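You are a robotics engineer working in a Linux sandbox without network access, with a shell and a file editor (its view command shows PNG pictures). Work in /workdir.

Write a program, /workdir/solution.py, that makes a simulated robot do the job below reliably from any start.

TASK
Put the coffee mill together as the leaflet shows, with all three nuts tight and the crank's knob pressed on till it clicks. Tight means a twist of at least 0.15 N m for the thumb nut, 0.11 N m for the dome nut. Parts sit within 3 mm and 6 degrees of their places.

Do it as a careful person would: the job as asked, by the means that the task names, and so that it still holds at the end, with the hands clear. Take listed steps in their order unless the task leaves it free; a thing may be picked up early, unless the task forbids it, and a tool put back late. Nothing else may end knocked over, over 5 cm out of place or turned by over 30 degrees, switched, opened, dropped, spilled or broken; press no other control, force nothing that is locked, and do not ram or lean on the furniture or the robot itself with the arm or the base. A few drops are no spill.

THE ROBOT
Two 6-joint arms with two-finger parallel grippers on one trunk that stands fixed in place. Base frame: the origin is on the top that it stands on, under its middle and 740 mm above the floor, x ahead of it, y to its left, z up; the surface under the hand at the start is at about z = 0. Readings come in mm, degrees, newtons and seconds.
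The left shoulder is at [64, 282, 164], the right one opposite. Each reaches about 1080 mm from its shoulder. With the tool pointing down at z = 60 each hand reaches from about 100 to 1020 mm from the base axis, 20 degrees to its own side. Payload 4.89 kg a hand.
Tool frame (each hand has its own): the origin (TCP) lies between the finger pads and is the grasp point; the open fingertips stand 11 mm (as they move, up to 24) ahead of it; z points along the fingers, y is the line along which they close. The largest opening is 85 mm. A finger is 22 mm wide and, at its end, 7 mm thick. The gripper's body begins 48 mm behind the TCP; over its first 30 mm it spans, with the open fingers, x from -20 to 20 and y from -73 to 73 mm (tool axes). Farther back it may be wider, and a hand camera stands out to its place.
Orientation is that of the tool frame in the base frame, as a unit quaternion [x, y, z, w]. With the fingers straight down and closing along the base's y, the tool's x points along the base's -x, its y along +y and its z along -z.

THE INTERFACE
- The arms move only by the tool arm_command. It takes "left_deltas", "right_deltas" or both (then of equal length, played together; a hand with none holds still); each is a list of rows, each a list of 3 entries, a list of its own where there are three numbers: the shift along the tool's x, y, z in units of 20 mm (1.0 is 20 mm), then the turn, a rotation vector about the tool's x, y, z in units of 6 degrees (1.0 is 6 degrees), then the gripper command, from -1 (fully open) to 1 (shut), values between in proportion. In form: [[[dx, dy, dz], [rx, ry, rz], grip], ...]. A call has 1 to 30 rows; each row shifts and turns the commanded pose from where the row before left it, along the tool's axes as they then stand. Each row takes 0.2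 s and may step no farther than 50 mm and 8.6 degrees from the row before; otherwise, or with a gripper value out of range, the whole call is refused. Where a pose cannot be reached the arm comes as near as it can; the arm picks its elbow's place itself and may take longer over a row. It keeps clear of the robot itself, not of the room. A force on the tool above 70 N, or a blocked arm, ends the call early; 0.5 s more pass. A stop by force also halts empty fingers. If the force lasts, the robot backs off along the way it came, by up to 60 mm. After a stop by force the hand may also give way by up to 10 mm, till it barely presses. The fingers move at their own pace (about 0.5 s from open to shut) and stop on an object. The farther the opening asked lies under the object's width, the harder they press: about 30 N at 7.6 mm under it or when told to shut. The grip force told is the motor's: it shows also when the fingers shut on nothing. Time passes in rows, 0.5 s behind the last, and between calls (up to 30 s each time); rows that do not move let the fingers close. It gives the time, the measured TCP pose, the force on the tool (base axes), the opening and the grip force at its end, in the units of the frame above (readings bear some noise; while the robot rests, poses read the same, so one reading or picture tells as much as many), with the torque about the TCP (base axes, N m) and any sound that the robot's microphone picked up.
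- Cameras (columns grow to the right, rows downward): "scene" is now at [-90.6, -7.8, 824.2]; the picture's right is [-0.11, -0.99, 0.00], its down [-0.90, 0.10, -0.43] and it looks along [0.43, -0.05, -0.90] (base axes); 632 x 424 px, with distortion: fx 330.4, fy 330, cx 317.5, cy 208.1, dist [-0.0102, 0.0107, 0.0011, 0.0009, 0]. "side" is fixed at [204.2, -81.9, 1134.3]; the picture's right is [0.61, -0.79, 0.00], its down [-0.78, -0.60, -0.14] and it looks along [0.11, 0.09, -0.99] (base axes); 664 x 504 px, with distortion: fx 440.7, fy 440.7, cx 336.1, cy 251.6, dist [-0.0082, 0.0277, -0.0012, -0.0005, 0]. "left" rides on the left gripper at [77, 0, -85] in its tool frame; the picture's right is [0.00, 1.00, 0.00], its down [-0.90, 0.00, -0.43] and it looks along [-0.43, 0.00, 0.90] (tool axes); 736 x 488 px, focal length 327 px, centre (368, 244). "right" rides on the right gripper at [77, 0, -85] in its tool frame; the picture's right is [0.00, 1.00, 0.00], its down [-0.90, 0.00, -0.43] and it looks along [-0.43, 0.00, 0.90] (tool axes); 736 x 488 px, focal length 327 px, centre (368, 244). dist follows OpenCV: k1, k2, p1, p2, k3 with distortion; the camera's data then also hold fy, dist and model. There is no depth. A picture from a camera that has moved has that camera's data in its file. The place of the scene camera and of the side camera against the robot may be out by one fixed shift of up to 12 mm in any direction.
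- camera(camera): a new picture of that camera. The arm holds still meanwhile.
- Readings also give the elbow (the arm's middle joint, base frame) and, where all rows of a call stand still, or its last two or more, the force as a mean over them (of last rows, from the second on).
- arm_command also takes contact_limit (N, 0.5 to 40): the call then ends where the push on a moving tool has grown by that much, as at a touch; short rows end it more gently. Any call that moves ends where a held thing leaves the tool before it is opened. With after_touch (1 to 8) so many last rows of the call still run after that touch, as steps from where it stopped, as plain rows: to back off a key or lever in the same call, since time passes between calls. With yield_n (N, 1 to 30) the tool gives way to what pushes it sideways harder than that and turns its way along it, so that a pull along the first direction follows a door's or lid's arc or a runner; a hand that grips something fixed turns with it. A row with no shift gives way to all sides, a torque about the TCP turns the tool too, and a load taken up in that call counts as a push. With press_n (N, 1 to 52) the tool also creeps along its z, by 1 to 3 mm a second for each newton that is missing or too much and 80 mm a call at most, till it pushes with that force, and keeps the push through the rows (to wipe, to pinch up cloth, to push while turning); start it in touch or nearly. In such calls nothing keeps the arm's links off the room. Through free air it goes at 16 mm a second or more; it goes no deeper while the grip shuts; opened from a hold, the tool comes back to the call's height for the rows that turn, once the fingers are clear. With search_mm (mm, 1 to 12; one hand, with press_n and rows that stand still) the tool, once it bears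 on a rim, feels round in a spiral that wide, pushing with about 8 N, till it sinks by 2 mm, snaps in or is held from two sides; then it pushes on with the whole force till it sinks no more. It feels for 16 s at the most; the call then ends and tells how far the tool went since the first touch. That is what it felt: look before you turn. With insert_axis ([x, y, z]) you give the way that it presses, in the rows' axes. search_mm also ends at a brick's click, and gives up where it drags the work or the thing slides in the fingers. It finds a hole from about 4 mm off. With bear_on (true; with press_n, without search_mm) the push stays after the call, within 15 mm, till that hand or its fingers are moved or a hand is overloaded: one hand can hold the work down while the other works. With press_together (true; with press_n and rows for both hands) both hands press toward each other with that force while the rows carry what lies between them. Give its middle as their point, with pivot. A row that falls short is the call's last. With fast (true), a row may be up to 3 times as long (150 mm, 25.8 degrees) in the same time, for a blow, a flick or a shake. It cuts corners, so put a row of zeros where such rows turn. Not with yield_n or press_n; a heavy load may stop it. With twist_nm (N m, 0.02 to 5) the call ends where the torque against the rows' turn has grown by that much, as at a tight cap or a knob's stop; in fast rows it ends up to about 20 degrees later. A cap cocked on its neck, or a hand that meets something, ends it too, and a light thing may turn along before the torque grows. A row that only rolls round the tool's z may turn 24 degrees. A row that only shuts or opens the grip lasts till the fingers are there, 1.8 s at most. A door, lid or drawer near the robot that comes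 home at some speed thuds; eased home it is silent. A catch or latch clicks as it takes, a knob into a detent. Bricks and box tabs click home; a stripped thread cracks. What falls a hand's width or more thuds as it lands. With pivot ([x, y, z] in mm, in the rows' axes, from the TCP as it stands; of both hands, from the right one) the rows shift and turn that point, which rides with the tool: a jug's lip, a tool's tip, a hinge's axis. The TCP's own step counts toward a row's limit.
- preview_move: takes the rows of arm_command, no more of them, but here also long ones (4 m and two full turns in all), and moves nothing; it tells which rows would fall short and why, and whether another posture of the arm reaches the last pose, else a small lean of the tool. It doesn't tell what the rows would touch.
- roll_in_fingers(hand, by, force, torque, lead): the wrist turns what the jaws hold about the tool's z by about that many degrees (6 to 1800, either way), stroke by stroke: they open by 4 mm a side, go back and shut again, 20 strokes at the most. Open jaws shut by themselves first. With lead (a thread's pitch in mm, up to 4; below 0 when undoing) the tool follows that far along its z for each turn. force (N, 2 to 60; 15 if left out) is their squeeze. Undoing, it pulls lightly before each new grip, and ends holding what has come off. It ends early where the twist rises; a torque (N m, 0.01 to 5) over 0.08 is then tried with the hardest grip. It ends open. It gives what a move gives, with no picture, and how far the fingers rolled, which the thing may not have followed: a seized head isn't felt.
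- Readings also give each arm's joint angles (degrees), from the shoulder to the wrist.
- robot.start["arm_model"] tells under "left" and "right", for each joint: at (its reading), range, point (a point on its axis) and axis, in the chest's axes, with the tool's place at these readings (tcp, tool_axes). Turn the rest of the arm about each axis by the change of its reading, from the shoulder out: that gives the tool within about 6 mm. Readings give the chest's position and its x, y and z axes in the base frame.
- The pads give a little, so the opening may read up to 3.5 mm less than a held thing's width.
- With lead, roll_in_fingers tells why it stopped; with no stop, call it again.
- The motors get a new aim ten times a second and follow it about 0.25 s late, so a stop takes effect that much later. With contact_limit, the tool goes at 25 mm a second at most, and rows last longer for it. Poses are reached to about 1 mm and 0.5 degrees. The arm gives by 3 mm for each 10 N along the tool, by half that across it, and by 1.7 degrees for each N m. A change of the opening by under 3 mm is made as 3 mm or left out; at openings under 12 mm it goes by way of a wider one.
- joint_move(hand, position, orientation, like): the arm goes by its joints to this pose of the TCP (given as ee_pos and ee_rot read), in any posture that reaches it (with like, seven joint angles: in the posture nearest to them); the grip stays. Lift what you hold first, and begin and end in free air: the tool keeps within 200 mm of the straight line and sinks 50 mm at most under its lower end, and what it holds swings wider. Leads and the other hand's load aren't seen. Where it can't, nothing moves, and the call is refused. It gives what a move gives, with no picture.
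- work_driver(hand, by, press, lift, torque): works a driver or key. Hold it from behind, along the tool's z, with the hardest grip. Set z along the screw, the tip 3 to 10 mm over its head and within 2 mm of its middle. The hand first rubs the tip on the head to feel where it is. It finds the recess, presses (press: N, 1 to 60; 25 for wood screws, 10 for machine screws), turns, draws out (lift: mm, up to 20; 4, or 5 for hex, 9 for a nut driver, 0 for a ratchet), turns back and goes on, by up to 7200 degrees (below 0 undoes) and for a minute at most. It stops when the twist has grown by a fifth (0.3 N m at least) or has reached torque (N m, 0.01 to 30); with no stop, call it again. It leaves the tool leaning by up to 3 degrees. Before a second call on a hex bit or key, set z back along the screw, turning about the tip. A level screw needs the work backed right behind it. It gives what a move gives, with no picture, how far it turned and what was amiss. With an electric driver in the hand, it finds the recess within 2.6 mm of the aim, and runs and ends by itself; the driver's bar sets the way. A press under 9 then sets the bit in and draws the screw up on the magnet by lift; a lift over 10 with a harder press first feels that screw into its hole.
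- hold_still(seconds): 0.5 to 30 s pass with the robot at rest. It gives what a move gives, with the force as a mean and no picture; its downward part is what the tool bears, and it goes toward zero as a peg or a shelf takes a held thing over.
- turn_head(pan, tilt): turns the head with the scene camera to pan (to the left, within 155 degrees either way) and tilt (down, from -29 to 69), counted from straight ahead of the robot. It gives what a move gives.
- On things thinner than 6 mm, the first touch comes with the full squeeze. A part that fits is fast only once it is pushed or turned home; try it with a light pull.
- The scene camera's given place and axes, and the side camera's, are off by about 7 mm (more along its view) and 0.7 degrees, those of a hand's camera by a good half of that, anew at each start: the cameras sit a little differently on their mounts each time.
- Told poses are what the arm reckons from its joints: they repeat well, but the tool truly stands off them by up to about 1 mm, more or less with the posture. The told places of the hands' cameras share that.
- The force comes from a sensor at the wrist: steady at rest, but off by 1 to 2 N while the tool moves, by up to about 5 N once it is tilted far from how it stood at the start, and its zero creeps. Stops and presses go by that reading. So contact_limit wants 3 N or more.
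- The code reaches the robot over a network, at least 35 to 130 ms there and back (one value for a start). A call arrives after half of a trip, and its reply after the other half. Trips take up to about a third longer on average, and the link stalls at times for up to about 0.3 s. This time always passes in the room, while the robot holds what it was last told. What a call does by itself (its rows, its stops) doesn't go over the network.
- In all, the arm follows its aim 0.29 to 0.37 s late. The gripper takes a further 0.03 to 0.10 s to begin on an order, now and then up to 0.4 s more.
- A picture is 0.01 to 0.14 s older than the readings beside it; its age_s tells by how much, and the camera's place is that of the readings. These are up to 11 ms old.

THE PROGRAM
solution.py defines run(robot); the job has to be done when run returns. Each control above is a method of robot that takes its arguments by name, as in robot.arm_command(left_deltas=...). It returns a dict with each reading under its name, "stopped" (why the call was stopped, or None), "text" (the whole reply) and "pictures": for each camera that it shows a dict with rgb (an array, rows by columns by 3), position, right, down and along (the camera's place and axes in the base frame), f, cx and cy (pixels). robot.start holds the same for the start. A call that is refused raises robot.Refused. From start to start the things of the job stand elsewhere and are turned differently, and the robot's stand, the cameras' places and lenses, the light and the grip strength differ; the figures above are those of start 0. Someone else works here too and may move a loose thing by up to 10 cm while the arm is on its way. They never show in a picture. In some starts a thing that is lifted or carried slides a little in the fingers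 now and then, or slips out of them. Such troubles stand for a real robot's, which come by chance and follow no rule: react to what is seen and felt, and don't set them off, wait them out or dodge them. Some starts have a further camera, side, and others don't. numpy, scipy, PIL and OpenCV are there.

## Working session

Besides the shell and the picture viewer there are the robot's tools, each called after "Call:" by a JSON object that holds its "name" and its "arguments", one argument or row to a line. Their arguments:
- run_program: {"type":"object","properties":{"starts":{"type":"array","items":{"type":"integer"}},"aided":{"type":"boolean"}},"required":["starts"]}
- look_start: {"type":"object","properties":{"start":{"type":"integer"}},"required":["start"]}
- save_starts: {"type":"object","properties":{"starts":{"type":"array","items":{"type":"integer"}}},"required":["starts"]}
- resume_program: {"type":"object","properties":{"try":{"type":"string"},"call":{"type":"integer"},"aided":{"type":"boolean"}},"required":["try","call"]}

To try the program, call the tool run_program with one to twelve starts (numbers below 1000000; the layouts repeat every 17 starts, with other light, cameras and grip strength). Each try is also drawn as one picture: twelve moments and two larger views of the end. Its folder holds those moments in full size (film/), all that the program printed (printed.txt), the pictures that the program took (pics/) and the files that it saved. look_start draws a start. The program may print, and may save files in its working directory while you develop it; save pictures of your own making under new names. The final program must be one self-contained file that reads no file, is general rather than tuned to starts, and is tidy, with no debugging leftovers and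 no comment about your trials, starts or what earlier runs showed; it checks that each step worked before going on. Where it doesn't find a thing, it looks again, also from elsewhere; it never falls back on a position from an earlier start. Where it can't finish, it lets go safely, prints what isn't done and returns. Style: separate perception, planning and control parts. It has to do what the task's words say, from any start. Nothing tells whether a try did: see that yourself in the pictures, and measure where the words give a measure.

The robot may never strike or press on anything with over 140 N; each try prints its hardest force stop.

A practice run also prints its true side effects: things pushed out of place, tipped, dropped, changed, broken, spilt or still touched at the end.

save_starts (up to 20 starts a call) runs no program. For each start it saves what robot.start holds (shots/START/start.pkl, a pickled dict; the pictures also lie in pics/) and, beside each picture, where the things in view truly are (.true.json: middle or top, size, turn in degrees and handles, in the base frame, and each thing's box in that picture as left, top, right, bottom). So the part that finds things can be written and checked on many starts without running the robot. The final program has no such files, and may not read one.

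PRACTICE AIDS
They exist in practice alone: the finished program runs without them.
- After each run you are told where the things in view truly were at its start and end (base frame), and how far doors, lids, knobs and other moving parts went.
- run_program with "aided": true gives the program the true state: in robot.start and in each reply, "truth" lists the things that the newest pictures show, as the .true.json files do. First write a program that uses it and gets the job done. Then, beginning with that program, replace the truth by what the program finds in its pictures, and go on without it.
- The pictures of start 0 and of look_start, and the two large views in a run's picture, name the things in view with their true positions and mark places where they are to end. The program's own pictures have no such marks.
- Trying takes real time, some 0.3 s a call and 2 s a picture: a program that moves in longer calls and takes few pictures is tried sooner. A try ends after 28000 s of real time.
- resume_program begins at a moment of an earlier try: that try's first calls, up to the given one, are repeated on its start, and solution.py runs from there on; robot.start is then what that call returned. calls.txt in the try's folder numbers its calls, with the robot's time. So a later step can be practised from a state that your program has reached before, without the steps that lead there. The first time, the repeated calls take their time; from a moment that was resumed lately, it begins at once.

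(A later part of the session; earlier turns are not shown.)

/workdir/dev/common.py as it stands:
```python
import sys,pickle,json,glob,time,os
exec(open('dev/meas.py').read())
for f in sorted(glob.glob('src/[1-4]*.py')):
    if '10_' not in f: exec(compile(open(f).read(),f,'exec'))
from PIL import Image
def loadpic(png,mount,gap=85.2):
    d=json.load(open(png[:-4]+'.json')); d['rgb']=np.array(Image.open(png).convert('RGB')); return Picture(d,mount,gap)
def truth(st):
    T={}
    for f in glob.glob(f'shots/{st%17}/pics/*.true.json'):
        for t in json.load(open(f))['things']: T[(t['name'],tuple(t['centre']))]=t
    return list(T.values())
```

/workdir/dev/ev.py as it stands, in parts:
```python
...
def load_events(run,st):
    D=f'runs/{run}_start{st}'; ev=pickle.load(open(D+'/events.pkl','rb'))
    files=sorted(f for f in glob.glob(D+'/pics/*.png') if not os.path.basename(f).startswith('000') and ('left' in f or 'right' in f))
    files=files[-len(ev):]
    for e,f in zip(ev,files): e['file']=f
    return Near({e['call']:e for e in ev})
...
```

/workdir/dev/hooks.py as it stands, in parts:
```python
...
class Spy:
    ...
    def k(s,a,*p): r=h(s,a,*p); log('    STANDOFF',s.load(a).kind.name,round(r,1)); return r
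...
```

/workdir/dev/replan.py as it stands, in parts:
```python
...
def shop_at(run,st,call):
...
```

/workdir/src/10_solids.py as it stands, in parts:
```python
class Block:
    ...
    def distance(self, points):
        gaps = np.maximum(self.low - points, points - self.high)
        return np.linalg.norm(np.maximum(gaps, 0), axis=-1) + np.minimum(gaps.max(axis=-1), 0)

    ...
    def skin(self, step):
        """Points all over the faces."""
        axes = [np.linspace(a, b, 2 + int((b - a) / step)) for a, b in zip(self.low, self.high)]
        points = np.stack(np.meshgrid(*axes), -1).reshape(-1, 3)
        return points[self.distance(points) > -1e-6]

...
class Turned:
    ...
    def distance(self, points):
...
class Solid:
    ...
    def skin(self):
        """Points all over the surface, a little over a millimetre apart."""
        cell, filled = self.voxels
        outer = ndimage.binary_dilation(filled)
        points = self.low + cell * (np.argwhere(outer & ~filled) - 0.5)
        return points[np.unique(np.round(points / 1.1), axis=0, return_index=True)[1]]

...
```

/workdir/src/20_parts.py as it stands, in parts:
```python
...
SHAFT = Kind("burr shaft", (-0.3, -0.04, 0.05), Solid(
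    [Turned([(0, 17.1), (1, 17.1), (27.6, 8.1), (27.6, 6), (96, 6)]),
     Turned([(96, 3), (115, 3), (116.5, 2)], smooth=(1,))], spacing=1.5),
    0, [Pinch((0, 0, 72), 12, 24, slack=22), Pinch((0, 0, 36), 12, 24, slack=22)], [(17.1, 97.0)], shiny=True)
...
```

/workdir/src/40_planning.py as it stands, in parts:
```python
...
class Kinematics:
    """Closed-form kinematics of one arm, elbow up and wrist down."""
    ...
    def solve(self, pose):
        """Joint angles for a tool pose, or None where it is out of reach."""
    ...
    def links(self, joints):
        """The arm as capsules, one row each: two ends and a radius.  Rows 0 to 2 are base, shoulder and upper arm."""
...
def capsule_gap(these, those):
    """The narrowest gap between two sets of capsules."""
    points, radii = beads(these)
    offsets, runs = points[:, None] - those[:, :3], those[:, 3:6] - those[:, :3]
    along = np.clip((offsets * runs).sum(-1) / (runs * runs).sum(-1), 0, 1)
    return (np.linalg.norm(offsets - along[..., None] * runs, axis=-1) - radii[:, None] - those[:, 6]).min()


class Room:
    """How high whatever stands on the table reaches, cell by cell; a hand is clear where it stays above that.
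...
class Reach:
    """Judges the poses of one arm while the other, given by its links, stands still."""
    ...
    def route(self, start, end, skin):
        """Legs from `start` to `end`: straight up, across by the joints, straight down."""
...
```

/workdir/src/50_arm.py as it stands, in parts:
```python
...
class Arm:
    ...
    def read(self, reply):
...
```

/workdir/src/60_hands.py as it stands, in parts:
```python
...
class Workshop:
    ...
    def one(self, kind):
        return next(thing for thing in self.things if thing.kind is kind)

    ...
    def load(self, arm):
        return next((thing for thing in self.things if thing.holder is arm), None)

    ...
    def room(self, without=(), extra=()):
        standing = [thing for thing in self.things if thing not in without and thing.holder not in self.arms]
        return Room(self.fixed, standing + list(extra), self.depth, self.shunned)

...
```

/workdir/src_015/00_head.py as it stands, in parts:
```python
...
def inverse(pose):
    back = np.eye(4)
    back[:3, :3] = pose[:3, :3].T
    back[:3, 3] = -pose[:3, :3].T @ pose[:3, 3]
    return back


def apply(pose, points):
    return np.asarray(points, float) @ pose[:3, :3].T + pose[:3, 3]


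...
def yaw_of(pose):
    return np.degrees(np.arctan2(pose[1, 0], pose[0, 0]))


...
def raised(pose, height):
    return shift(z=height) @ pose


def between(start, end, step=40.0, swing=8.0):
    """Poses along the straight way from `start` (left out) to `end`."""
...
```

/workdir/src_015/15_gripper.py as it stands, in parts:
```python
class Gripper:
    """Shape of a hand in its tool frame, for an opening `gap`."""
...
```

```bash
cd /workdir && cat dev/ev.py dev/replan.py; python dev/ev.py 019:123:335 019:123:346 019:123:348 019:123:351
```

```text
# ev.py run start call[:kinds] ... -> v/e.png ; overlays of the program's belief after each look
exec(open('dev/common.py').read())
K={k.name:k for k in KINDS}
class Near(dict):
    def __missing__(s,k): return s[min(s,key=lambda c:abs(c-k))]
def load_events(run,st):
    D=f'runs/{run}_start{st}'; ev=pickle.load(open(D+'/events.pkl','rb'))
    files=sorted(f for f in glob.glob(D+'/pics/*.png') if not os.path.basename(f).startswith('000') and ('left' in f or 'right' in f))
    files=files[-len(ev):]
    for e,f in zip(ev,files): e['file']=f
    return Near({e['call']:e for e in ev})
def picture(e):
    m=Mount(); m.error=e['mount']; return loadpic(e['file'],m,e['gap'])
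def placed(e,which='after'):
    st=e[which]; p=picture(e); tools=dict(zip(HANDS,e['tools'])); tools[e['hand']]=p.tool
    cs=[(h,l) for n,h,l in st if n=='case']; case=None if not cs else cs[0][1] if cs[0][0] is None else tools[cs[0][0]]@cs[0][1]
    tools['case']=case; tools.update({'crank':case@l for n,h,l in st if n=='crank' and h=='case'})
    return [(K[n],l if h is None else tools[h]@l,h) for n,h,l in st]
def draw(p,items,scale=2,crop=None,color=(0,255,0),every=2):
    im=cv2.resize(p.rgb,None,fx=scale,fy=scale,interpolation=cv2.INTER_CUBIC)[...,::-1].copy()
    for k,(S,P) in enumerate(items):
        s=Sighting(p,S,P,items[:k]+items[k+1:])
        if len(s.points):
            for u in ((p.pixels(apply(P,s.points))+0.5)*scale-0.5)[::every]: cv2.circle(im,(int(round(u[0])),int(round(u[1]))),1,color,-1)
    if crop: x,y,w,h=[int(c*scale) for c in crop]; im=im[y:y+h,x:x+w]
    return im
if __name__=='__main__':
    ims=[]; crop=eval(os.environ.get('CROP','None')); W,H=(736,488) if crop is None else (int(crop[2]*600/crop[3]),600) if len(sys.argv)<5 else (int(crop[2]*450/crop[3]),450)
    for a in sys.argv[1:]:
        run,st,c=a.split(':')[:3]; e=load_events(run,st)[int(c)]; p=picture(e)
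        im=draw(p,[] if a.endswith(':n') else [(k.solid,P) for k,P,h in placed(e,'before' if a.endswith(':b') else 'after')],3 if crop else 2,crop)
        cv2.putText(im,a,(10,40),0,1.2,(0,255,255),2); ims.append(im)
    sheet(ims,min(len(ims),int(os.environ.get('COLS',2))),W,H,'v/e.png')
# replan.py kindprefix run:start:call -> runs stage() on the fake robot from the believed state after that look
import sys; __name__='m'
exec(open('/workdir/dev/fake.py').read())
def shop_at(run,st,call):
    D=f'/workdir/runs/{run}_start{st}'; ev=pickle.load(open(D+'/events.pkl','rb')); e=min(ev,key=lambda e:abs(e['call']-int(call)))
    d=pickle.load(open(D+'/ck_parts.pkl','rb')); r=Fake(int(st)%17); r.start.update(d['model']); r.kin={h:Kinematics(r.start,h) for h in HANDS}
    for h,t in zip(HANDS,e['tools']): r.pose[h]=t
    r.start.update(r.reply()); s=Assembly(r); restore_things(s,e['after']); s.fixed=cv2.imdecode(d['fixed'],-1).astype(np.float32); s.depth=d['depth']
    for a,(aim,o,m,pk) in zip(s.arms,d['arms']): a.parking=pk
    def grip(s,arm,thing,grasp,*a): r.next=grasp.width; return _grip(s,arm,thing,grasp,*a)
    def jaws(a,o):
        if o==0: r.width[a.hand]=r.next
        return _jaws(a,o)
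    Arm.jaws=jaws; Workshop.grip=grip; Workshop.spot=lambda *a,**k:True
    return s,e
if sys.argv[0].endswith('replan.py'):
    os.makedirs('/tmp/fk3',exist_ok=True); os.chdir('/tmp/fk3')
    for a in sys.argv[1:]:
        open('log.txt','w'); pre,*a=a.split(':'); s,e=shop_at(*a); kind=[k for k in KINDS if k.name.startswith(pre)][0]
        t=min((t for t in s.things if t.kind is kind),key=lambda t:t.pose[2,2]); t0=time.time()
        print('==',kind.name,a,t.pose[:3,3].round(),'up %.2f'%t.pose[2,2],'reach',s.errand(t).within_reach())
        try: s.stage(t,SEATS[kind].grasps,[(p,0.0) for p in spun(shift(330,0,200))],[(0,0,20)]); print('ok')
        except StepFailed as x: print('FAILED',x)
        print(''.join(l[:150]+'\n'*(len(l)>150) for l in open('log.txt') if 'TAKE' in l or 'DRAG' in l),'t %.0f'%(time.time()-t0))
```

View /workdir/v/e.png

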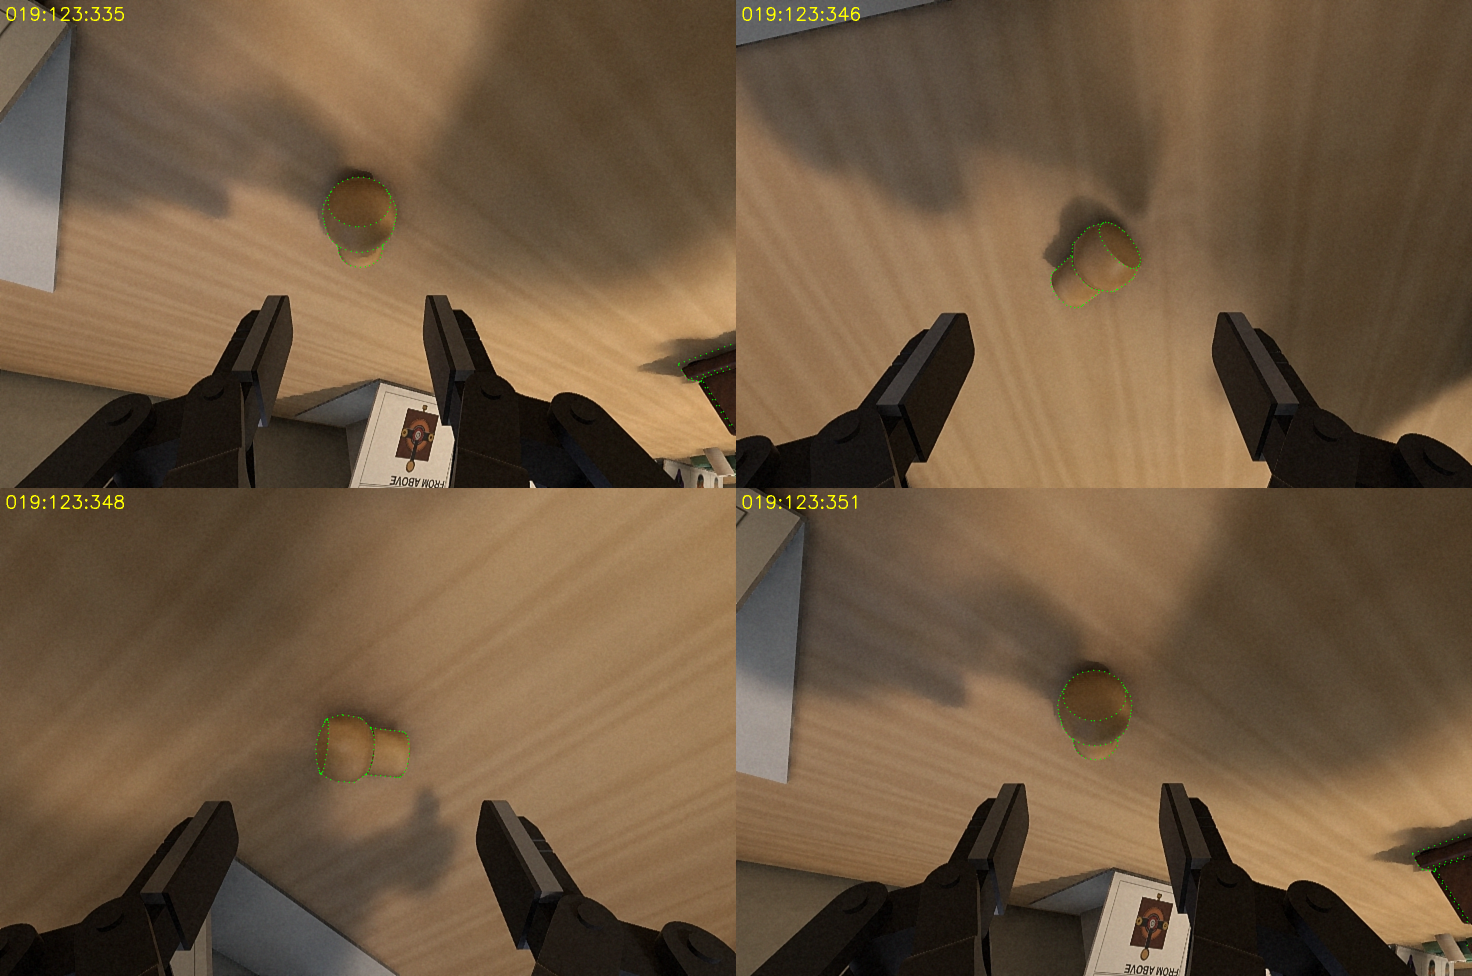

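```bash
cd /workdir && grep -n "meet the robot" runs/019_start123/log.txt | head -2 | cut -c1-600; grep -n "joint 6" runs/019_start117/log.txt | cut -c1-700; grep -l "meet the robot" runs/*/log.txt; grep -h "out of reach" runs/*/log.txt | sed -e 's/.*| //' | cut -c1-220 | sort | uniq -c | sort -rn | head -30
```

```text
503:[336 951s] arm_ r 10 {'contact_limit': 8.0} pos (340.5 -498.2 40.7) F (0.8 0.2 0.3) M (0.01 0.06 0.07) gap 50.0 | right hand out of reach, approached as far as the arm can: row 10 (row 10: the arm would meet the robot's body; short by 5.0 mm and 0.0 degrees)
525:[352 992s] arm_ r 10 {'contact_limit': 8.0} pos (340.7 -498.5 41.3) F (0.4 0.2 0.6) M (-0.01 0.03 0.05) gap 50.0 | right hand out of reach, approached as far as the arm can: row 10 (row 10: the arm would meet the robot's body; short by 5.0 mm and 0.0 degrees)
449:[285 827s] arm_ l 3 {'press_n': 10, 'insert_axis': '(-0.09 0.00 1.00)', 'search_mm': 4} pos (336.5 -122.6 179.9) F (-0.3 -1.5 0.5) M (0.25 -0.04 0.05) gap 14.0 | left hand out of reach, approached as far as the arm can: row 3 (row 3: joint 6 at its end (1 is at the shoulder); short by 0.0 mm and 0.0 degrees) / the left tool went since the first touch: [-1.8, 3.4, -7.6] / stopped in row 3 (left hand): it sank and bears again, or is held from two sides; the commanded pose is now the measured one
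runs/019_start123/log.txt
      9 right hand out of reach, approached as far as the arm can: row 10 (row 10: the arm would meet the robot's body; short by 5.0 mm and 0.0 degrees)
      1 right hand out of reach, approached as far as the arm can: row 9 (row 9: the arm would meet the robot's body; short by 3.0 mm and 0.0 degrees)
      1 left hand out of reach, approached as far as the arm can: row 3 (row 3: joint 6 at its end (1 is at the shoulder); short by 0.0 mm and 0.0 degrees) / the left tool went since the first touch: [-1.8, 3.4, -7.6] / stopped 
```

```bash
cd /workdir && cat dev/fake.py | head -80; cat dev/allfake.sh; sed -n 336,338p runs/019_start123/calls.txt | cut -c1-600
```

```text
# kinematic stand-in for the robot: checks planning and control flow offline
import pickle,sys,time,os
exec(compile(open('/workdir/solution.py').read(),'solution.py','exec'))
import glob,json
def truth_of(st):
    T={}
    for f in glob.glob(f'/workdir/shots/{st%17}/pics/*.true.json'):
        for t in json.load(open(f))['things']: T[(t['name'],tuple(t['centre']))]=t
    T=list(T.values())
    if st==10: T.append(dict(name='setting wheel',centre=[270,-330,4],yaw=0,tilt=0))
    if st==7: [t for t in T if t['name']=='burr shaft'][0]['yaw']=2
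    if st==15: T.append(dict(name='crank knob',centre=[250,-400,15],yaw=10,tilt=80))
    return T
class Fake:
    Refused=RuntimeError
    def __init__(s,st):
        s.start=pickle.load(open(f'/workdir/shots/{st}/start.pkl','rb')); s.start['truth']=truth_of(st); s.t=0; s.width={}; s.spins=0; s.snap=False; s.gap={h:85.2 for h in HANDS}; s.pose={}; s.kin={h:Kinematics(s.start,h) for h in HANDS}
        for h in HANDS: s.pose[h]=shift(*s.start[h+'_ee_pos']); s.pose[h][:3,:3]=Rotation.from_quat(s.start[h+'_ee_rot']).as_matrix()
    def reply(s,stopped=None):
        r=dict(time_s=s.t,stopped=stopped,text='heard: snap' if s.snap else '')
        for h in HANDS:
            q=s.kin[h].solve(s.pose[h]); assert q is not None,('no ik',h,s.pose[h])
            r.update({h+'_ee_pos':s.pose[h][:3,3],h+'_ee_rot':Rotation.from_matrix(s.pose[h][:3,:3]).as_quat(),h+'_contact_force':[0,0,-3*s.t],h+'_moment':[0,0,0],h+'_finger_gap':s.gap[h],h+'_joint angles':np.insert(q,2,0)})
        return r
    def arm_command(s,**kw):
        for h in HANDS:
            rows=kw.get(h+'_deltas',[]); assert len(rows)<=30
            for d,r,g in rows:
                assert np.linalg.norm(d)*20<=50 and np.linalg.norm(r)*6<=(24 if abs(r[0])+abs(r[1])+np.linalg.norm(d)<1e-6 else 8.6) and -1<=g<=1,(d,r,g)
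                s.pose[h]=s.pose[h]@twist(np.r_[np.array(d)*20,np.array(r)*6]); s.t+=0.2/(1+('left_deltas' in kw and 'right_deltas' in kw)); s.gap[h]=(1-g)*42.5
                assert s.kin[h].solve(s.pose[h]) is not None,('no ik on way',h,s.pose[h])
                if g==1 and s.width.get(h): s.gap[h]=s.width[h]
                if g<1 and (1-g)*42.5>s.width.get(h,0)+15: s.width[h]=0
        s.snap=kw.get('press_n',0)>20; s.t+=0.75; s.spins+='twist_nm' in kw; return s.reply('twist' if 'twist_nm' in kw and s.spins%6==0 else None)
    def hold_still(s,**kw): return s.reply()
    def roll_in_fingers(s,hand,**kw): s.t+=30; s.gap[hand]+=8; return {**s.reply(),'text':'torque asked'}
    def camera(s,camera):
        C=s.pose[camera]@Gripper.CAMERA; s.t+=0.65
        return dict(pictures={camera:dict(rgb=np.zeros((488,736,3),np.uint8),f=327.2,cx=368,cy=244,position=C[:3,3],right=C[:3,0],down=C[:3,1],along=C[:3,2])})
def fixed_from_truth(truth,things):
    mask=np.zeros(Room.CHART.shape,np.uint8); x,y=np.moveaxis(Room.CHART.places,-1,0)
    for t in truth:
        if t['name'] in NAMES or t['size'][0]>600 or t['size'][1]>600: continue
        P=flat_pose(*t['centre'][:2],t['yaw']); q=apply(inverse(P),np.dstack([Room.CHART.places,np.zeros(Room.CHART.shape)]))
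        mask|=(abs(q[...,0])<t['size'][0]/2)&(abs(q[...,1])<t['size'][1]/2)
    mask|=(abs(y)>540)&(x>290)
    return 1.0-mask,np.ones(mask.shape)
def fake_run(st):
    global bare_share,lintel_contrast
    r=Fake(st); Dev.calls=0; Dev.events=[]; open('log.txt','a').write(f'=========== {st}\n'); true=from_truth(r.start['truth']); rng=np.random.default_rng(st)
    def grip(s,arm,thing,grasp,*a): r.next=grasp.width; return _grip(s,arm,thing,grasp,*a)
    def jaws(a,o):
        if o==0: r.width[a.hand]=r.next
        return _jaws(a,o)
    Arm.jaws=jaws
    def find(o,kind,known,rest,fitted=(),misses=()):
        if len(Dev.shop.things)==13: return next(t.pose for t in Dev.shop.things if t.kind is kind and t not in known)
        return [t.pose for t in true if t.kind is kind][sum(t.kind is kind for t in known)]
    def spot(s,t,p,within=0): return not(within==12 and rng.random()<float(os.environ.get('LOST',0)))
    def bare_share(p,things,chart):
        share,views=fixed_from_truth(r.start['truth'],things)
        for t in true[:]:
            if not any(k.kind is t.kind for k in things): share[chart.cells(apply(t.pose,t.kind.solid.skin))]=0
        return share,views
    lintel_contrast=lambda p,pose:log('   SIDE',round(yaw_of(pose))) or 0.3*(abs(wrap(yaw_of(pose)-yaw_of(Dev.shop.one(CASE).pose)))<90)
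    Overview.find=find; Workshop.spot=spot; Workshop.grip=grip; t0=time.time(); print(st,end=' '); run(r); print('   cpu',round(time.time()-t0))
_grip=Workshop.grip; _jaws=Arm.jaws; FAKE=True
Workshop.gauge_carried=lambda s,*a,**k:0.0; Workshop.gauge_gripped=lambda s,*a,**k:None
def _rate(m): m.support=m.share=m.merit=0.7; return m
Match.scan=lambda m,*a,**k:m; Match.refine=lambda m,*a,**k:m; Match.rate=_rate
square_angle=lambda pose,*a:float(int(pose[0,3]*77)%90-45)
_st=Assembly.standoff; Assembly.standoff=lambda s,*a:_st(s,*a)+6
calibrate_on_fingers=lambda p:None; calibrate_on_solid=lambda p,s,pose,o:pose
checkpoint=lambda *a:None
likeliest_lie=lambda kind,place,*a:type("M",(),dict(support=0))
_feel=Arm.feel
Arm.feel=lambda a,*p,**k:_feel(a,*p,**k) and not(a.opening==0 and a.gap==0 and k.get('force')==4.0)
if __name__=='__main__':
    D='/tmp/fk'+os.environ.get('K',''); os.makedirs(D,exist_ok=True); os.chdir(D); open('log.txt','w')
    for st in (map(int,sys.argv[1:]) if sys.argv[1:] else range(17)): fake_run(st)
#!/bin/bash
cd /workdir; export OMP_NUM_THREADS=1
K=2 timeout 570 python3 dev/fake.py 9 10 11 12 13 14 15 16 > /tmp/o2.txt 2>&1 &
timeout 570 python3 dev/fake.py 0 1 2 3 4 5 6 7 8 > /tmp/o1.txt 2>&1; wait; cat /tmp/o1.txt /tmp/o2.txt | sed 's/The coffee mill is put together./ok/' | tr '\n' ' ' | sed -E 's/   cpu [0-9]+ /&\n/g; s/(t [0-9]+)\.[0-9]+/\1/g'
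336 951.4 s arm_command
337 952.6 s arm_command
338 957.0 s arm_command
```

```bash
cd /workdir && cat > /tmp/a.py <<'E'
import sys; sys.argv=['x']
exec(open('/workdir/dev/replan.py').read())
np.set_printoptions(precision=1,suppress=True,linewidth=160)
os.makedirs('/tmp/fk3',exist_ok=True); os.chdir('/tmp/fk3')
s,e=shop_at('019','123',335)
a=s.arms[1]; k=a.kinematics
for dz in (0,-20,-38,-43):
    P=raised(e['tools'][1],dz); j=k.solve(P); L=k.links(j)
    print(P[:3,3],j,'self',capsule_gap(L[5:],L[:3]),[round(capsule_gap(L[i:i+1],L[:3])) for i in range(4,13)],'boom',capsule_gap(L[3:],Room.BOOM), 'fore',[round(capsule_gap(L[i:i+1],L[4:5])) for i in range(7,13)])
print(L)
s,e=shop_at('019','117',288)
a=s.arms[0]; k=a.kinematics; print(a.aim, k.solve(a.aim)); k.LIMITS=k.LIMITS*[1,1]+[-20,20]; print(k.solve(a.aim))
d=pickle.load(open('/workdir/runs/019_start117/ck_parts.pkl','rb')); print(d['model']['arm_model']['left']['range'])
E
python /tmp/a.py
```

```text
[ 341.9 -497.4   78.9] [ -66.3  -31.2  154.7  117.9   67.4 -104.8] self 63.27900758712076 [50, 75, 77, 110, 95, 63, 175, 84, 113] boom 150.91672946416367 fore [82, 121, 195, 270, 230, 172]
[ 341.9 -497.4   58.9] [ -66.3  -27.3  157.   124.1   67.4 -104.8] self 58.884742889157025 [50, 59, 62, 104, 95, 68, 180, 92, 113] boom 177.14725390717544 fore [82, 121, 195, 270, 230, 172]
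[ 341.9 -497.4   40.9] [ -66.3  -22.9  159.   130.5   67.4 -104.8] self 45.53285134455368 [48, 46, 49, 101, 96, 74, 185, 100, 114] boom 207.51412114993764 fore [82, 121, 195, 270, 230, 172]
[ 341.9 -497.4   35.9] [ -66.3  -21.5  159.5  132.4   67.4 -104.8] self 41.99766727981637 [44, 42, 45, 100, 96, 76, 187, 102, 115] boom 217.25632623573023 fore [82, 121, 195, 270, 230, 172]
[[  59.9 -419.9    0.    59.9 -419.9  163.9   65. ]
 [  59.9 -419.9  163.9  197.3 -359.7  163.9   62. ]
 [ 186.3 -364.5  163.9  123.8 -222.   559.4   48. ]
 [ 134.8 -217.2  559.4   -2.6 -277.4  559.4   62. ]
 [  -2.6 -277.4  559.4  102.7 -517.5  268.    40. ]
 [ 102.7 -517.5  268.   225.4 -463.8  268.    42. ]
 [ 225.4 -463.8  268.   265.4 -554.9  258.2   42. ]
 [ 259.  -559.7  276.5  288.1 -537.8  192.    40. ]
 [ 288.1 -537.8  192.   310.3 -521.1  127.7   40. ]
 [ 351.6 -552.6   95.7  291.  -473.    95.5   24. ]
 [ 357.7 -544.3   72.8  371.3 -534.    33.3   12. ]
 [ 300.8 -469.5   72.5  314.3 -459.3   33.    12. ]
 [ 340.8 -497.8  149.7  252.5 -565.3   94.3   22. ]]Traceback (most recent call last):
  File "/tmp/a.py", line 11, in <module>
    s,e=shop_at('019','117',288)
        ~~~~~~~^^^^^^^^^^^^^^^^^
  File "<string>", line 8, in shop_at
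  File "<string>", line 22, in reply
AssertionError: ('no ik', 'left', array([[   0.6,   -0.8,    0. ,  336.9],
       [  -0.8,   -0.6,   -0. , -122.3],
       [   0.1,    0. ,   -1. ,  240. ],
       [   0. ,    0. ,    0. ,    1. ]]))
```

```bash
cd /workdir && cat > /tmp/a.py <<'E'
import sys; sys.argv=['x']; __name__='m'
exec(open('/workdir/dev/ev.py').read())
np.set_printoptions(precision=1,suppress=True,linewidth=160)
d=pickle.load(open('/workdir/runs/019_start117/ck_parts.pkl','rb')); print(d['model']['arm_model']['left']['range'])
ev=load_events('019','117')
k=Kinematics(d['model'],'left'); k.LIMITS=k.LIMITS+[-30,30]
for c in (246,248,250,252,268,270,275,277,281,283,288):
    e=ev[c]; T={t['name']:t for t in e['truth']}
    case=[l for n,h,l in e['after'] if n=='case'][0]
    print(c,k.solve(e['tools'][0]),'case',case[:3,3],round(yaw_of(case),1),[ (n[:10],T[n]['centre'],T[n]['yaw'],T[n].get('tilt')) for n in ('coffee mill case','burr shaft','mill crank') if n in T])
E
python /tmp/a.py; python dev/ev.py 019:117:250 019:117:268 019:117:270 019:117:277
```

```text
[[-170.0, 170.0], [-95.0, 112.0], [0.0, 0.0], [2.0, 164.0], [-66.0, 273.0], [-170.0, 170.0], [-175.0, 175.0]]
246 [  49.9   12.9   92.6  105.5   89.9 -147.3] case [ 325.9 -104.7   -1.5] -77.1 [('coffee mil', [326.0, -106.0, 74.0], -77.0, 0), ('burr shaft', [326.0, -105.0, 120.0], -72.0, 0), ('mill crank', [223.0, 356.0, 13.0], -47.0, 0)]
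248 [ 49.9  14.8  96.6 111.2  90.  -69.9] case [ 325.9 -104.7   -1.5] -77.1 [('coffee mil', [326.0, -106.0, 74.0], -77.0, 0), ('burr shaft', [326.0, -105.0, 120.0], -72.0, 0), ('mill crank', [223.0, 356.0, 13.0], -47.0, 0)]
250 [ 50.   14.7  96.8 111.7  90.3   0.2] case [ 325.9 -104.7   -1.5] -77.1 [('coffee mil', [326.0, -106.0, 74.0], -77.0, 0), ('burr shaft', [326.0, -105.0, 120.0], -72.0, 0), ('mill crank', [223.0, 356.0, 13.0], -47.0, 0)]
252 [ 49.9  14.5  97.1 112.   90.1  70.2] case [ 326.2 -104.8   -0.8] -77.2 [('coffee mil', [326.0, -106.0, 74.0], -77.0, 0), ('burr shaft', [326.0, -105.0, 120.0], -72.0, 0), ('mill crank', [223.0, 356.0, 13.0], -47.0, 0)]
268 [ 50.8  17.5  88.6 105.6  89.9 159.5] case [ 326.3 -102.9   -1. ] -76.9 [('coffee mil', [326.0, -104.0, 74.0], -77.0, 0), ('burr shaft', [327.0, -104.0, 120.0], -30.0, 0), ('mill crank', [341.0, -145.0, 206.0], -71.0, 0)]
270 [ 50.6  17.4  90.3 107.3  89.9 159.4] case [ 326.  -103.    -1.3] -77.1 [('coffee mil', [326.0, -104.0, 74.0], -77.0, 0), ('burr shaft', [327.0, -104.0, 120.0], -30.0, 0), ('mill crank', [340.0, -142.0, 195.0], -71.0, 0)]
275 [ 50.7  18.   88.1 104.5  90.2 160.9] case [ 325.8 -102.7   -1.2] -76.9 [('coffee mil', [326.0, -104.0, 74.0], -77.0, 0), ('burr shaft', [326.0, -104.0, 120.0], -30.0, 0), ('mill crank', [342.0, -143.0, 201.0], -70.0, 6)]
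277 [ 50.   14.8  95.4 114.7  88.3 159. ] case [ 326.1 -103.2   -1.5] -76.9 [('coffee mil', [326.0, -104.0, 74.0], -77.0, 0), ('burr shaft', [326.0, -104.0, 120.0], -30.0, 0), ('mill crank', [340.0, -142.0, 196.0], -71.0, 0)]
281 [ 50.2  15.6  92.8 111.7  88.5 162.1] case [ 323.9 -103.4   -1.6] -77.1 [('coffee mil', [324.0, -105.0, 74.0], -77.0, 0), ('burr shaft', [324.0, -104.0, 120.0], -29.0, 0), ('mill crank', [342.0, -146.0, 201.0], -68.0, 9)]
283 [ 50.2  14.8  95.8 115.8  89.7 174.8] case [ 323.9 -103.4   -1.9] -76.8 [('coffee mil', [324.0, -105.0, 74.0], -77.0, 0), ('burr shaft', [324.0, -104.0, 120.0], -29.0, 0), ('mill crank', [348.0, -139.0, 193.0], -55.0, 7)]
288 [ 50.1  13.8  91.1 108.2  89.6 175.3] case [ 323.8 -103.5   -1.2] -78.3 [('coffee mil', [324.0, -104.0, 74.0], -78.0, 0), ('burr shaft', [324.0, -104.0, 121.0], -33.0, 0), ('mill crank', [347.0, -138.0, 164.0], -55.0, 28)]
```

```bash
cd /workdir && python dev/ev.py 019:117:250 019:117:268 019:117:281 019:117:288; grep -h "LEAVE crank\|STANDOFF crank" runs/01[6-9]_*/log.txt | cut -c1-100
```

```text
[250 659s]     STANDOFF crank -0.3
[253 661s]     LEAVE crank sup 0.78/0.99 0.78/0.99 0.76/0.99
[302 807s]     STANDOFF crank -0.6
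[305 810s]     LEAVE crank sup 0.73/0.98 0.73/0.98 0.74/0.98
[236 633s]     STANDOFF crank 0.0
[239 636s]     LEAVE crank sup 0.73/0.98 0.73/0.98 0.73/0.98
[269 718s]     STANDOFF crank 0.6
[272 721s]     LEAVE crank sup 0.78/0.99 0.78/0.99 0.78/0.99
[235 659s]     STANDOFF crank -1.1
[238 662s]     LEAVE crank sup 0.70/0.98 0.70/0.98 0.73/0.98
[279 721s]     STANDOFF crank -0.1
[282 724s]     LEAVE crank sup 0.27/0.98 0.73/0.98 0.72/0.98
[308 822s]     STANDOFF crank -0.2
[311 824s]     LEAVE crank sup 0.79/0.99 0.79/0.99 0.77/0.98
[252 671s]     STANDOFF crank 0.0
[255 674s]     LEAVE crank sup 0.57/0.99 0.57/0.99 0.51/0.98
[269 682s]     STANDOFF crank 0.1
[272 685s]     LEAVE crank sup 0.59/0.99 0.59/0.99 0.60/0.99
[336 919s]     STANDOFF crank 0.8
[339 922s]     LEAVE crank sup 0.73/0.99 0.73/0.99 0.73/0.99
[281 753s]     STANDOFF crank 1.6
[284 755s]     LEAVE crank sup 0.75/0.99 0.75/0.99 0.75/0.99
[238 660s]     STANDOFF crank 1.1
[241 663s]     LEAVE crank sup 0.75/0.99 0.75/0.99 0.75/0.99
[281 728s]     STANDOFF crank 0.1
[284 730s]     LEAVE crank sup 0.60/0.99 0.60/0.99 0.56/0.99
[271 765s]     STANDOFF crank 10.7
[272 782s]     STANDOFF crank 7.7
[278 789s]     STANDOFF crank 10.6
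[279 806s]     STANDOFF crank 6.9
[284 812s]     STANDOFF crank 6.5
[285 827s]     STANDOFF crank -0.4
[288 830s]     LEAVE crank sup 0.36/0.98 0.53/0.99 0.51/0.98
[288 767s]     STANDOFF crank -0.2
[291 769s]     LEAVE crank sup 0.69/0.98 0.69/0.98 0.66/0.98
[273 762s]     STANDOFF crank 0.1
[276 764s]     LEAVE crank sup 0.74/0.99 0.74/0.99 0.72/0.98
[255 670s]     STANDOFF crank -0.3
[258 672s]     LEAVE crank sup 0.77/0.98 0.77/0.98 0.77/0.98
[281 771s]     STANDOFF crank -0.2
[284 774s]     LEAVE crank sup 0.79/0.98 0.79/0.98 0.80/0.98
[240 662s]     STANDOFF crank 0.6
[243 664s]     LEAVE crank sup 0.78/0.99 0.78/0.99 0.76/0.99
```

View /workdir/v/e.png

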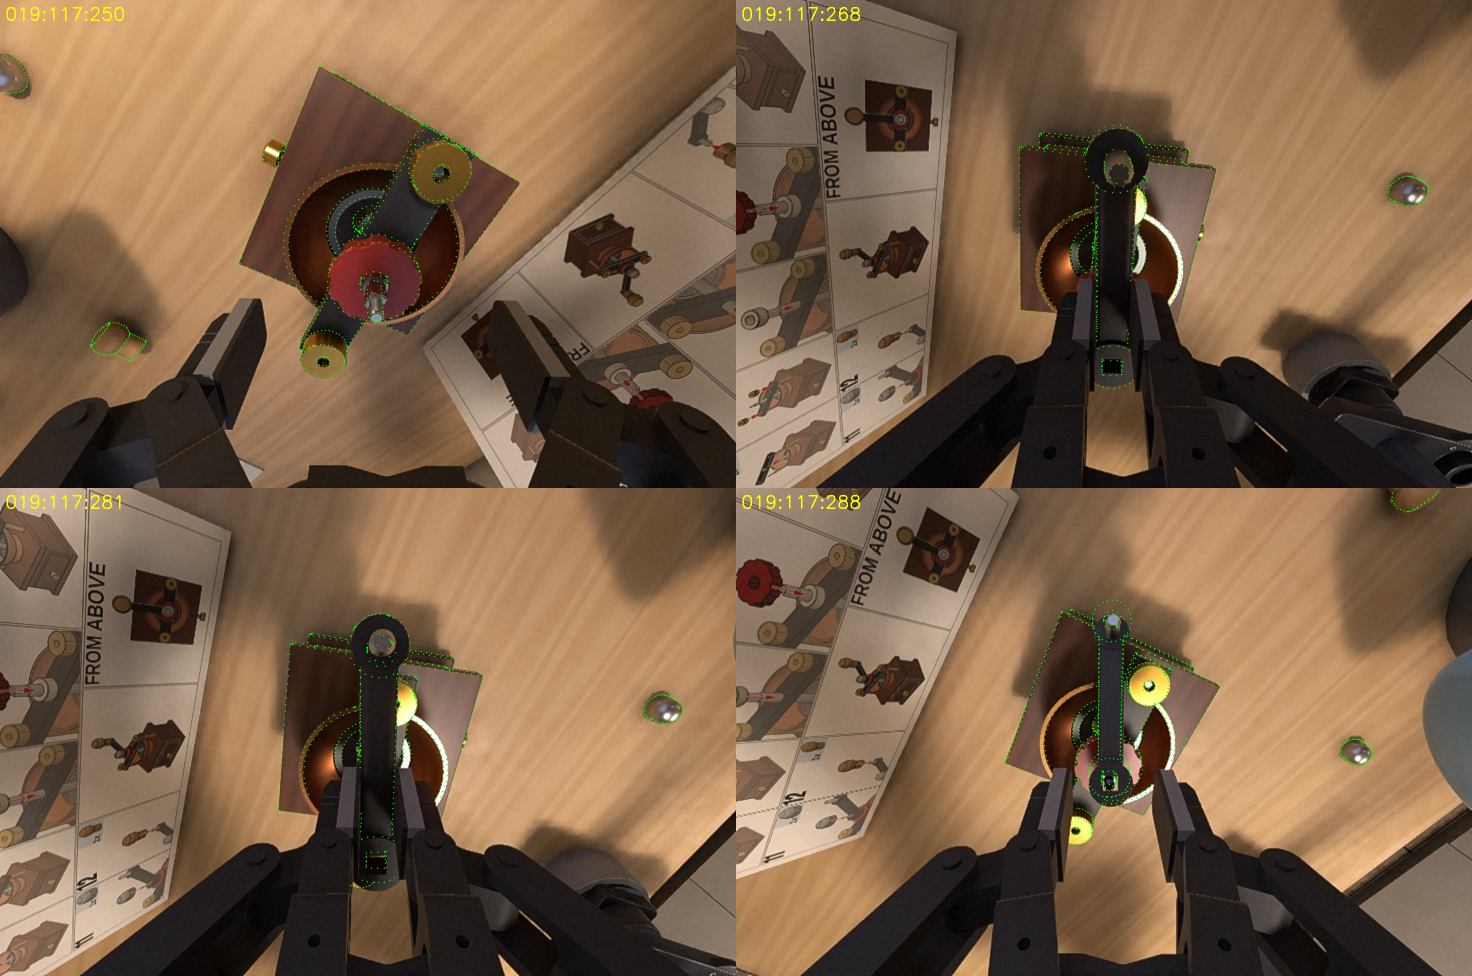

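```bash
cd /workdir && cat > /tmp/a.py <<'E'
import sys; sys.argv=['x']
exec(open('/workdir/dev/replan.py').read())
np.set_printoptions(precision=1,suppress=True,linewidth=160)
os.makedirs('/tmp/fk3',exist_ok=True); os.chdir('/tmp/fk3')
s,e=shop_at('019','117',252)
ev=pickle.load(open('/workdir/runs/019_start117/events.pkl','rb')); goal=[x for x in ev if x['call']==254][0]['tools'][0]
a,o=s.arms; reach=Reach(a.kinematics,o.kinematics.links(o.joints),s.room())
legs=reach.route(a.aim,goal,Gripper.skin(85)[::2]); print([len(l) for l in legs], legs[0][-1][:3,3])
sh=s.one(SHAFT)
for P in legs[1][:4]:
    print(P[:3,3],[round(float(SHAFT.solid.distance(apply(inverse(sh.pose)@P,Gripper.skin(g))).min()),1) for g in (85,60,45,33)])
E
python /tmp/a.py; cat dev/sub.py
```

```text
[1, 15, 1] [ 326.4 -104.3  189.9]
[340.7 -67.1 185.1] [22.2, 16.3, 14.9, 14.6]
[351.4 -29.7 179.9] [48.7, 48.8, 48.9, 48.1]
[358.8   7.4 174.1] [75.1, 75.1, 75.1, 75.1]
[362.7  44.1 167.8] [76.9, 76.9, 76.9, 76.9]
def sub(f,a,b,n=1):
    s=open(f).read(); assert s.count(a)>=1,(f,a); assert n!=1 or s.count(a)==1,(f,a,s.count(a)); open(f,'w').write(s.replace(a,b))
```

```bash
cd /workdir && cat >> /tmp/a.py <<'E'
for P in between(a.aim,legs[1][0],5):
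    print(P[:3,3],[round(float(SHAFT.solid.distance(apply(inverse(sh.pose)@P,Gripper.skin(g))).min()),1) for g in (85,70,60,45,33)])
E
python /tmp/a.py | tail -9; sed -n 250,256p runs/019_start117/calls.txt
```

```text
[ 328.  -100.1  189.4] [35.9, 28.4, 23.4, 15.9, 9.9]
[329.6 -96.  188.8] [32.7, 25.2, 20.2, 12.7, 6.7]
[331.2 -91.9 188.3] [29.6, 22.0, 17.0, 9.6, 3.6]
[332.8 -87.7 187.8] [26.6, 19.1, 14.1, 6.7, 1.0]
[334.4 -83.6 187.2] [24.1, 16.8, 12.0, 5.4, 2.4]
[335.9 -79.5 186.7] [22.3, 15.4, 11.2, 6.5, 5.9]
[337.5 -75.3 186.2] [21.3, 15.3, 12.0, 9.4, 8.4]
[339.1 -71.2 185.7] [21.3, 16.3, 14.0, 11.9, 11.1]
[340.7 -67.1 185.1] [22.2, 18.3, 16.3, 14.9, 14.6]
250 719.5 s camera
251 723.5 s arm_command
252 723.5 s camera
253 738.7 s arm_command
254 738.8 s camera
255 741.7 s arm_command
256 742.8 s arm_command
```

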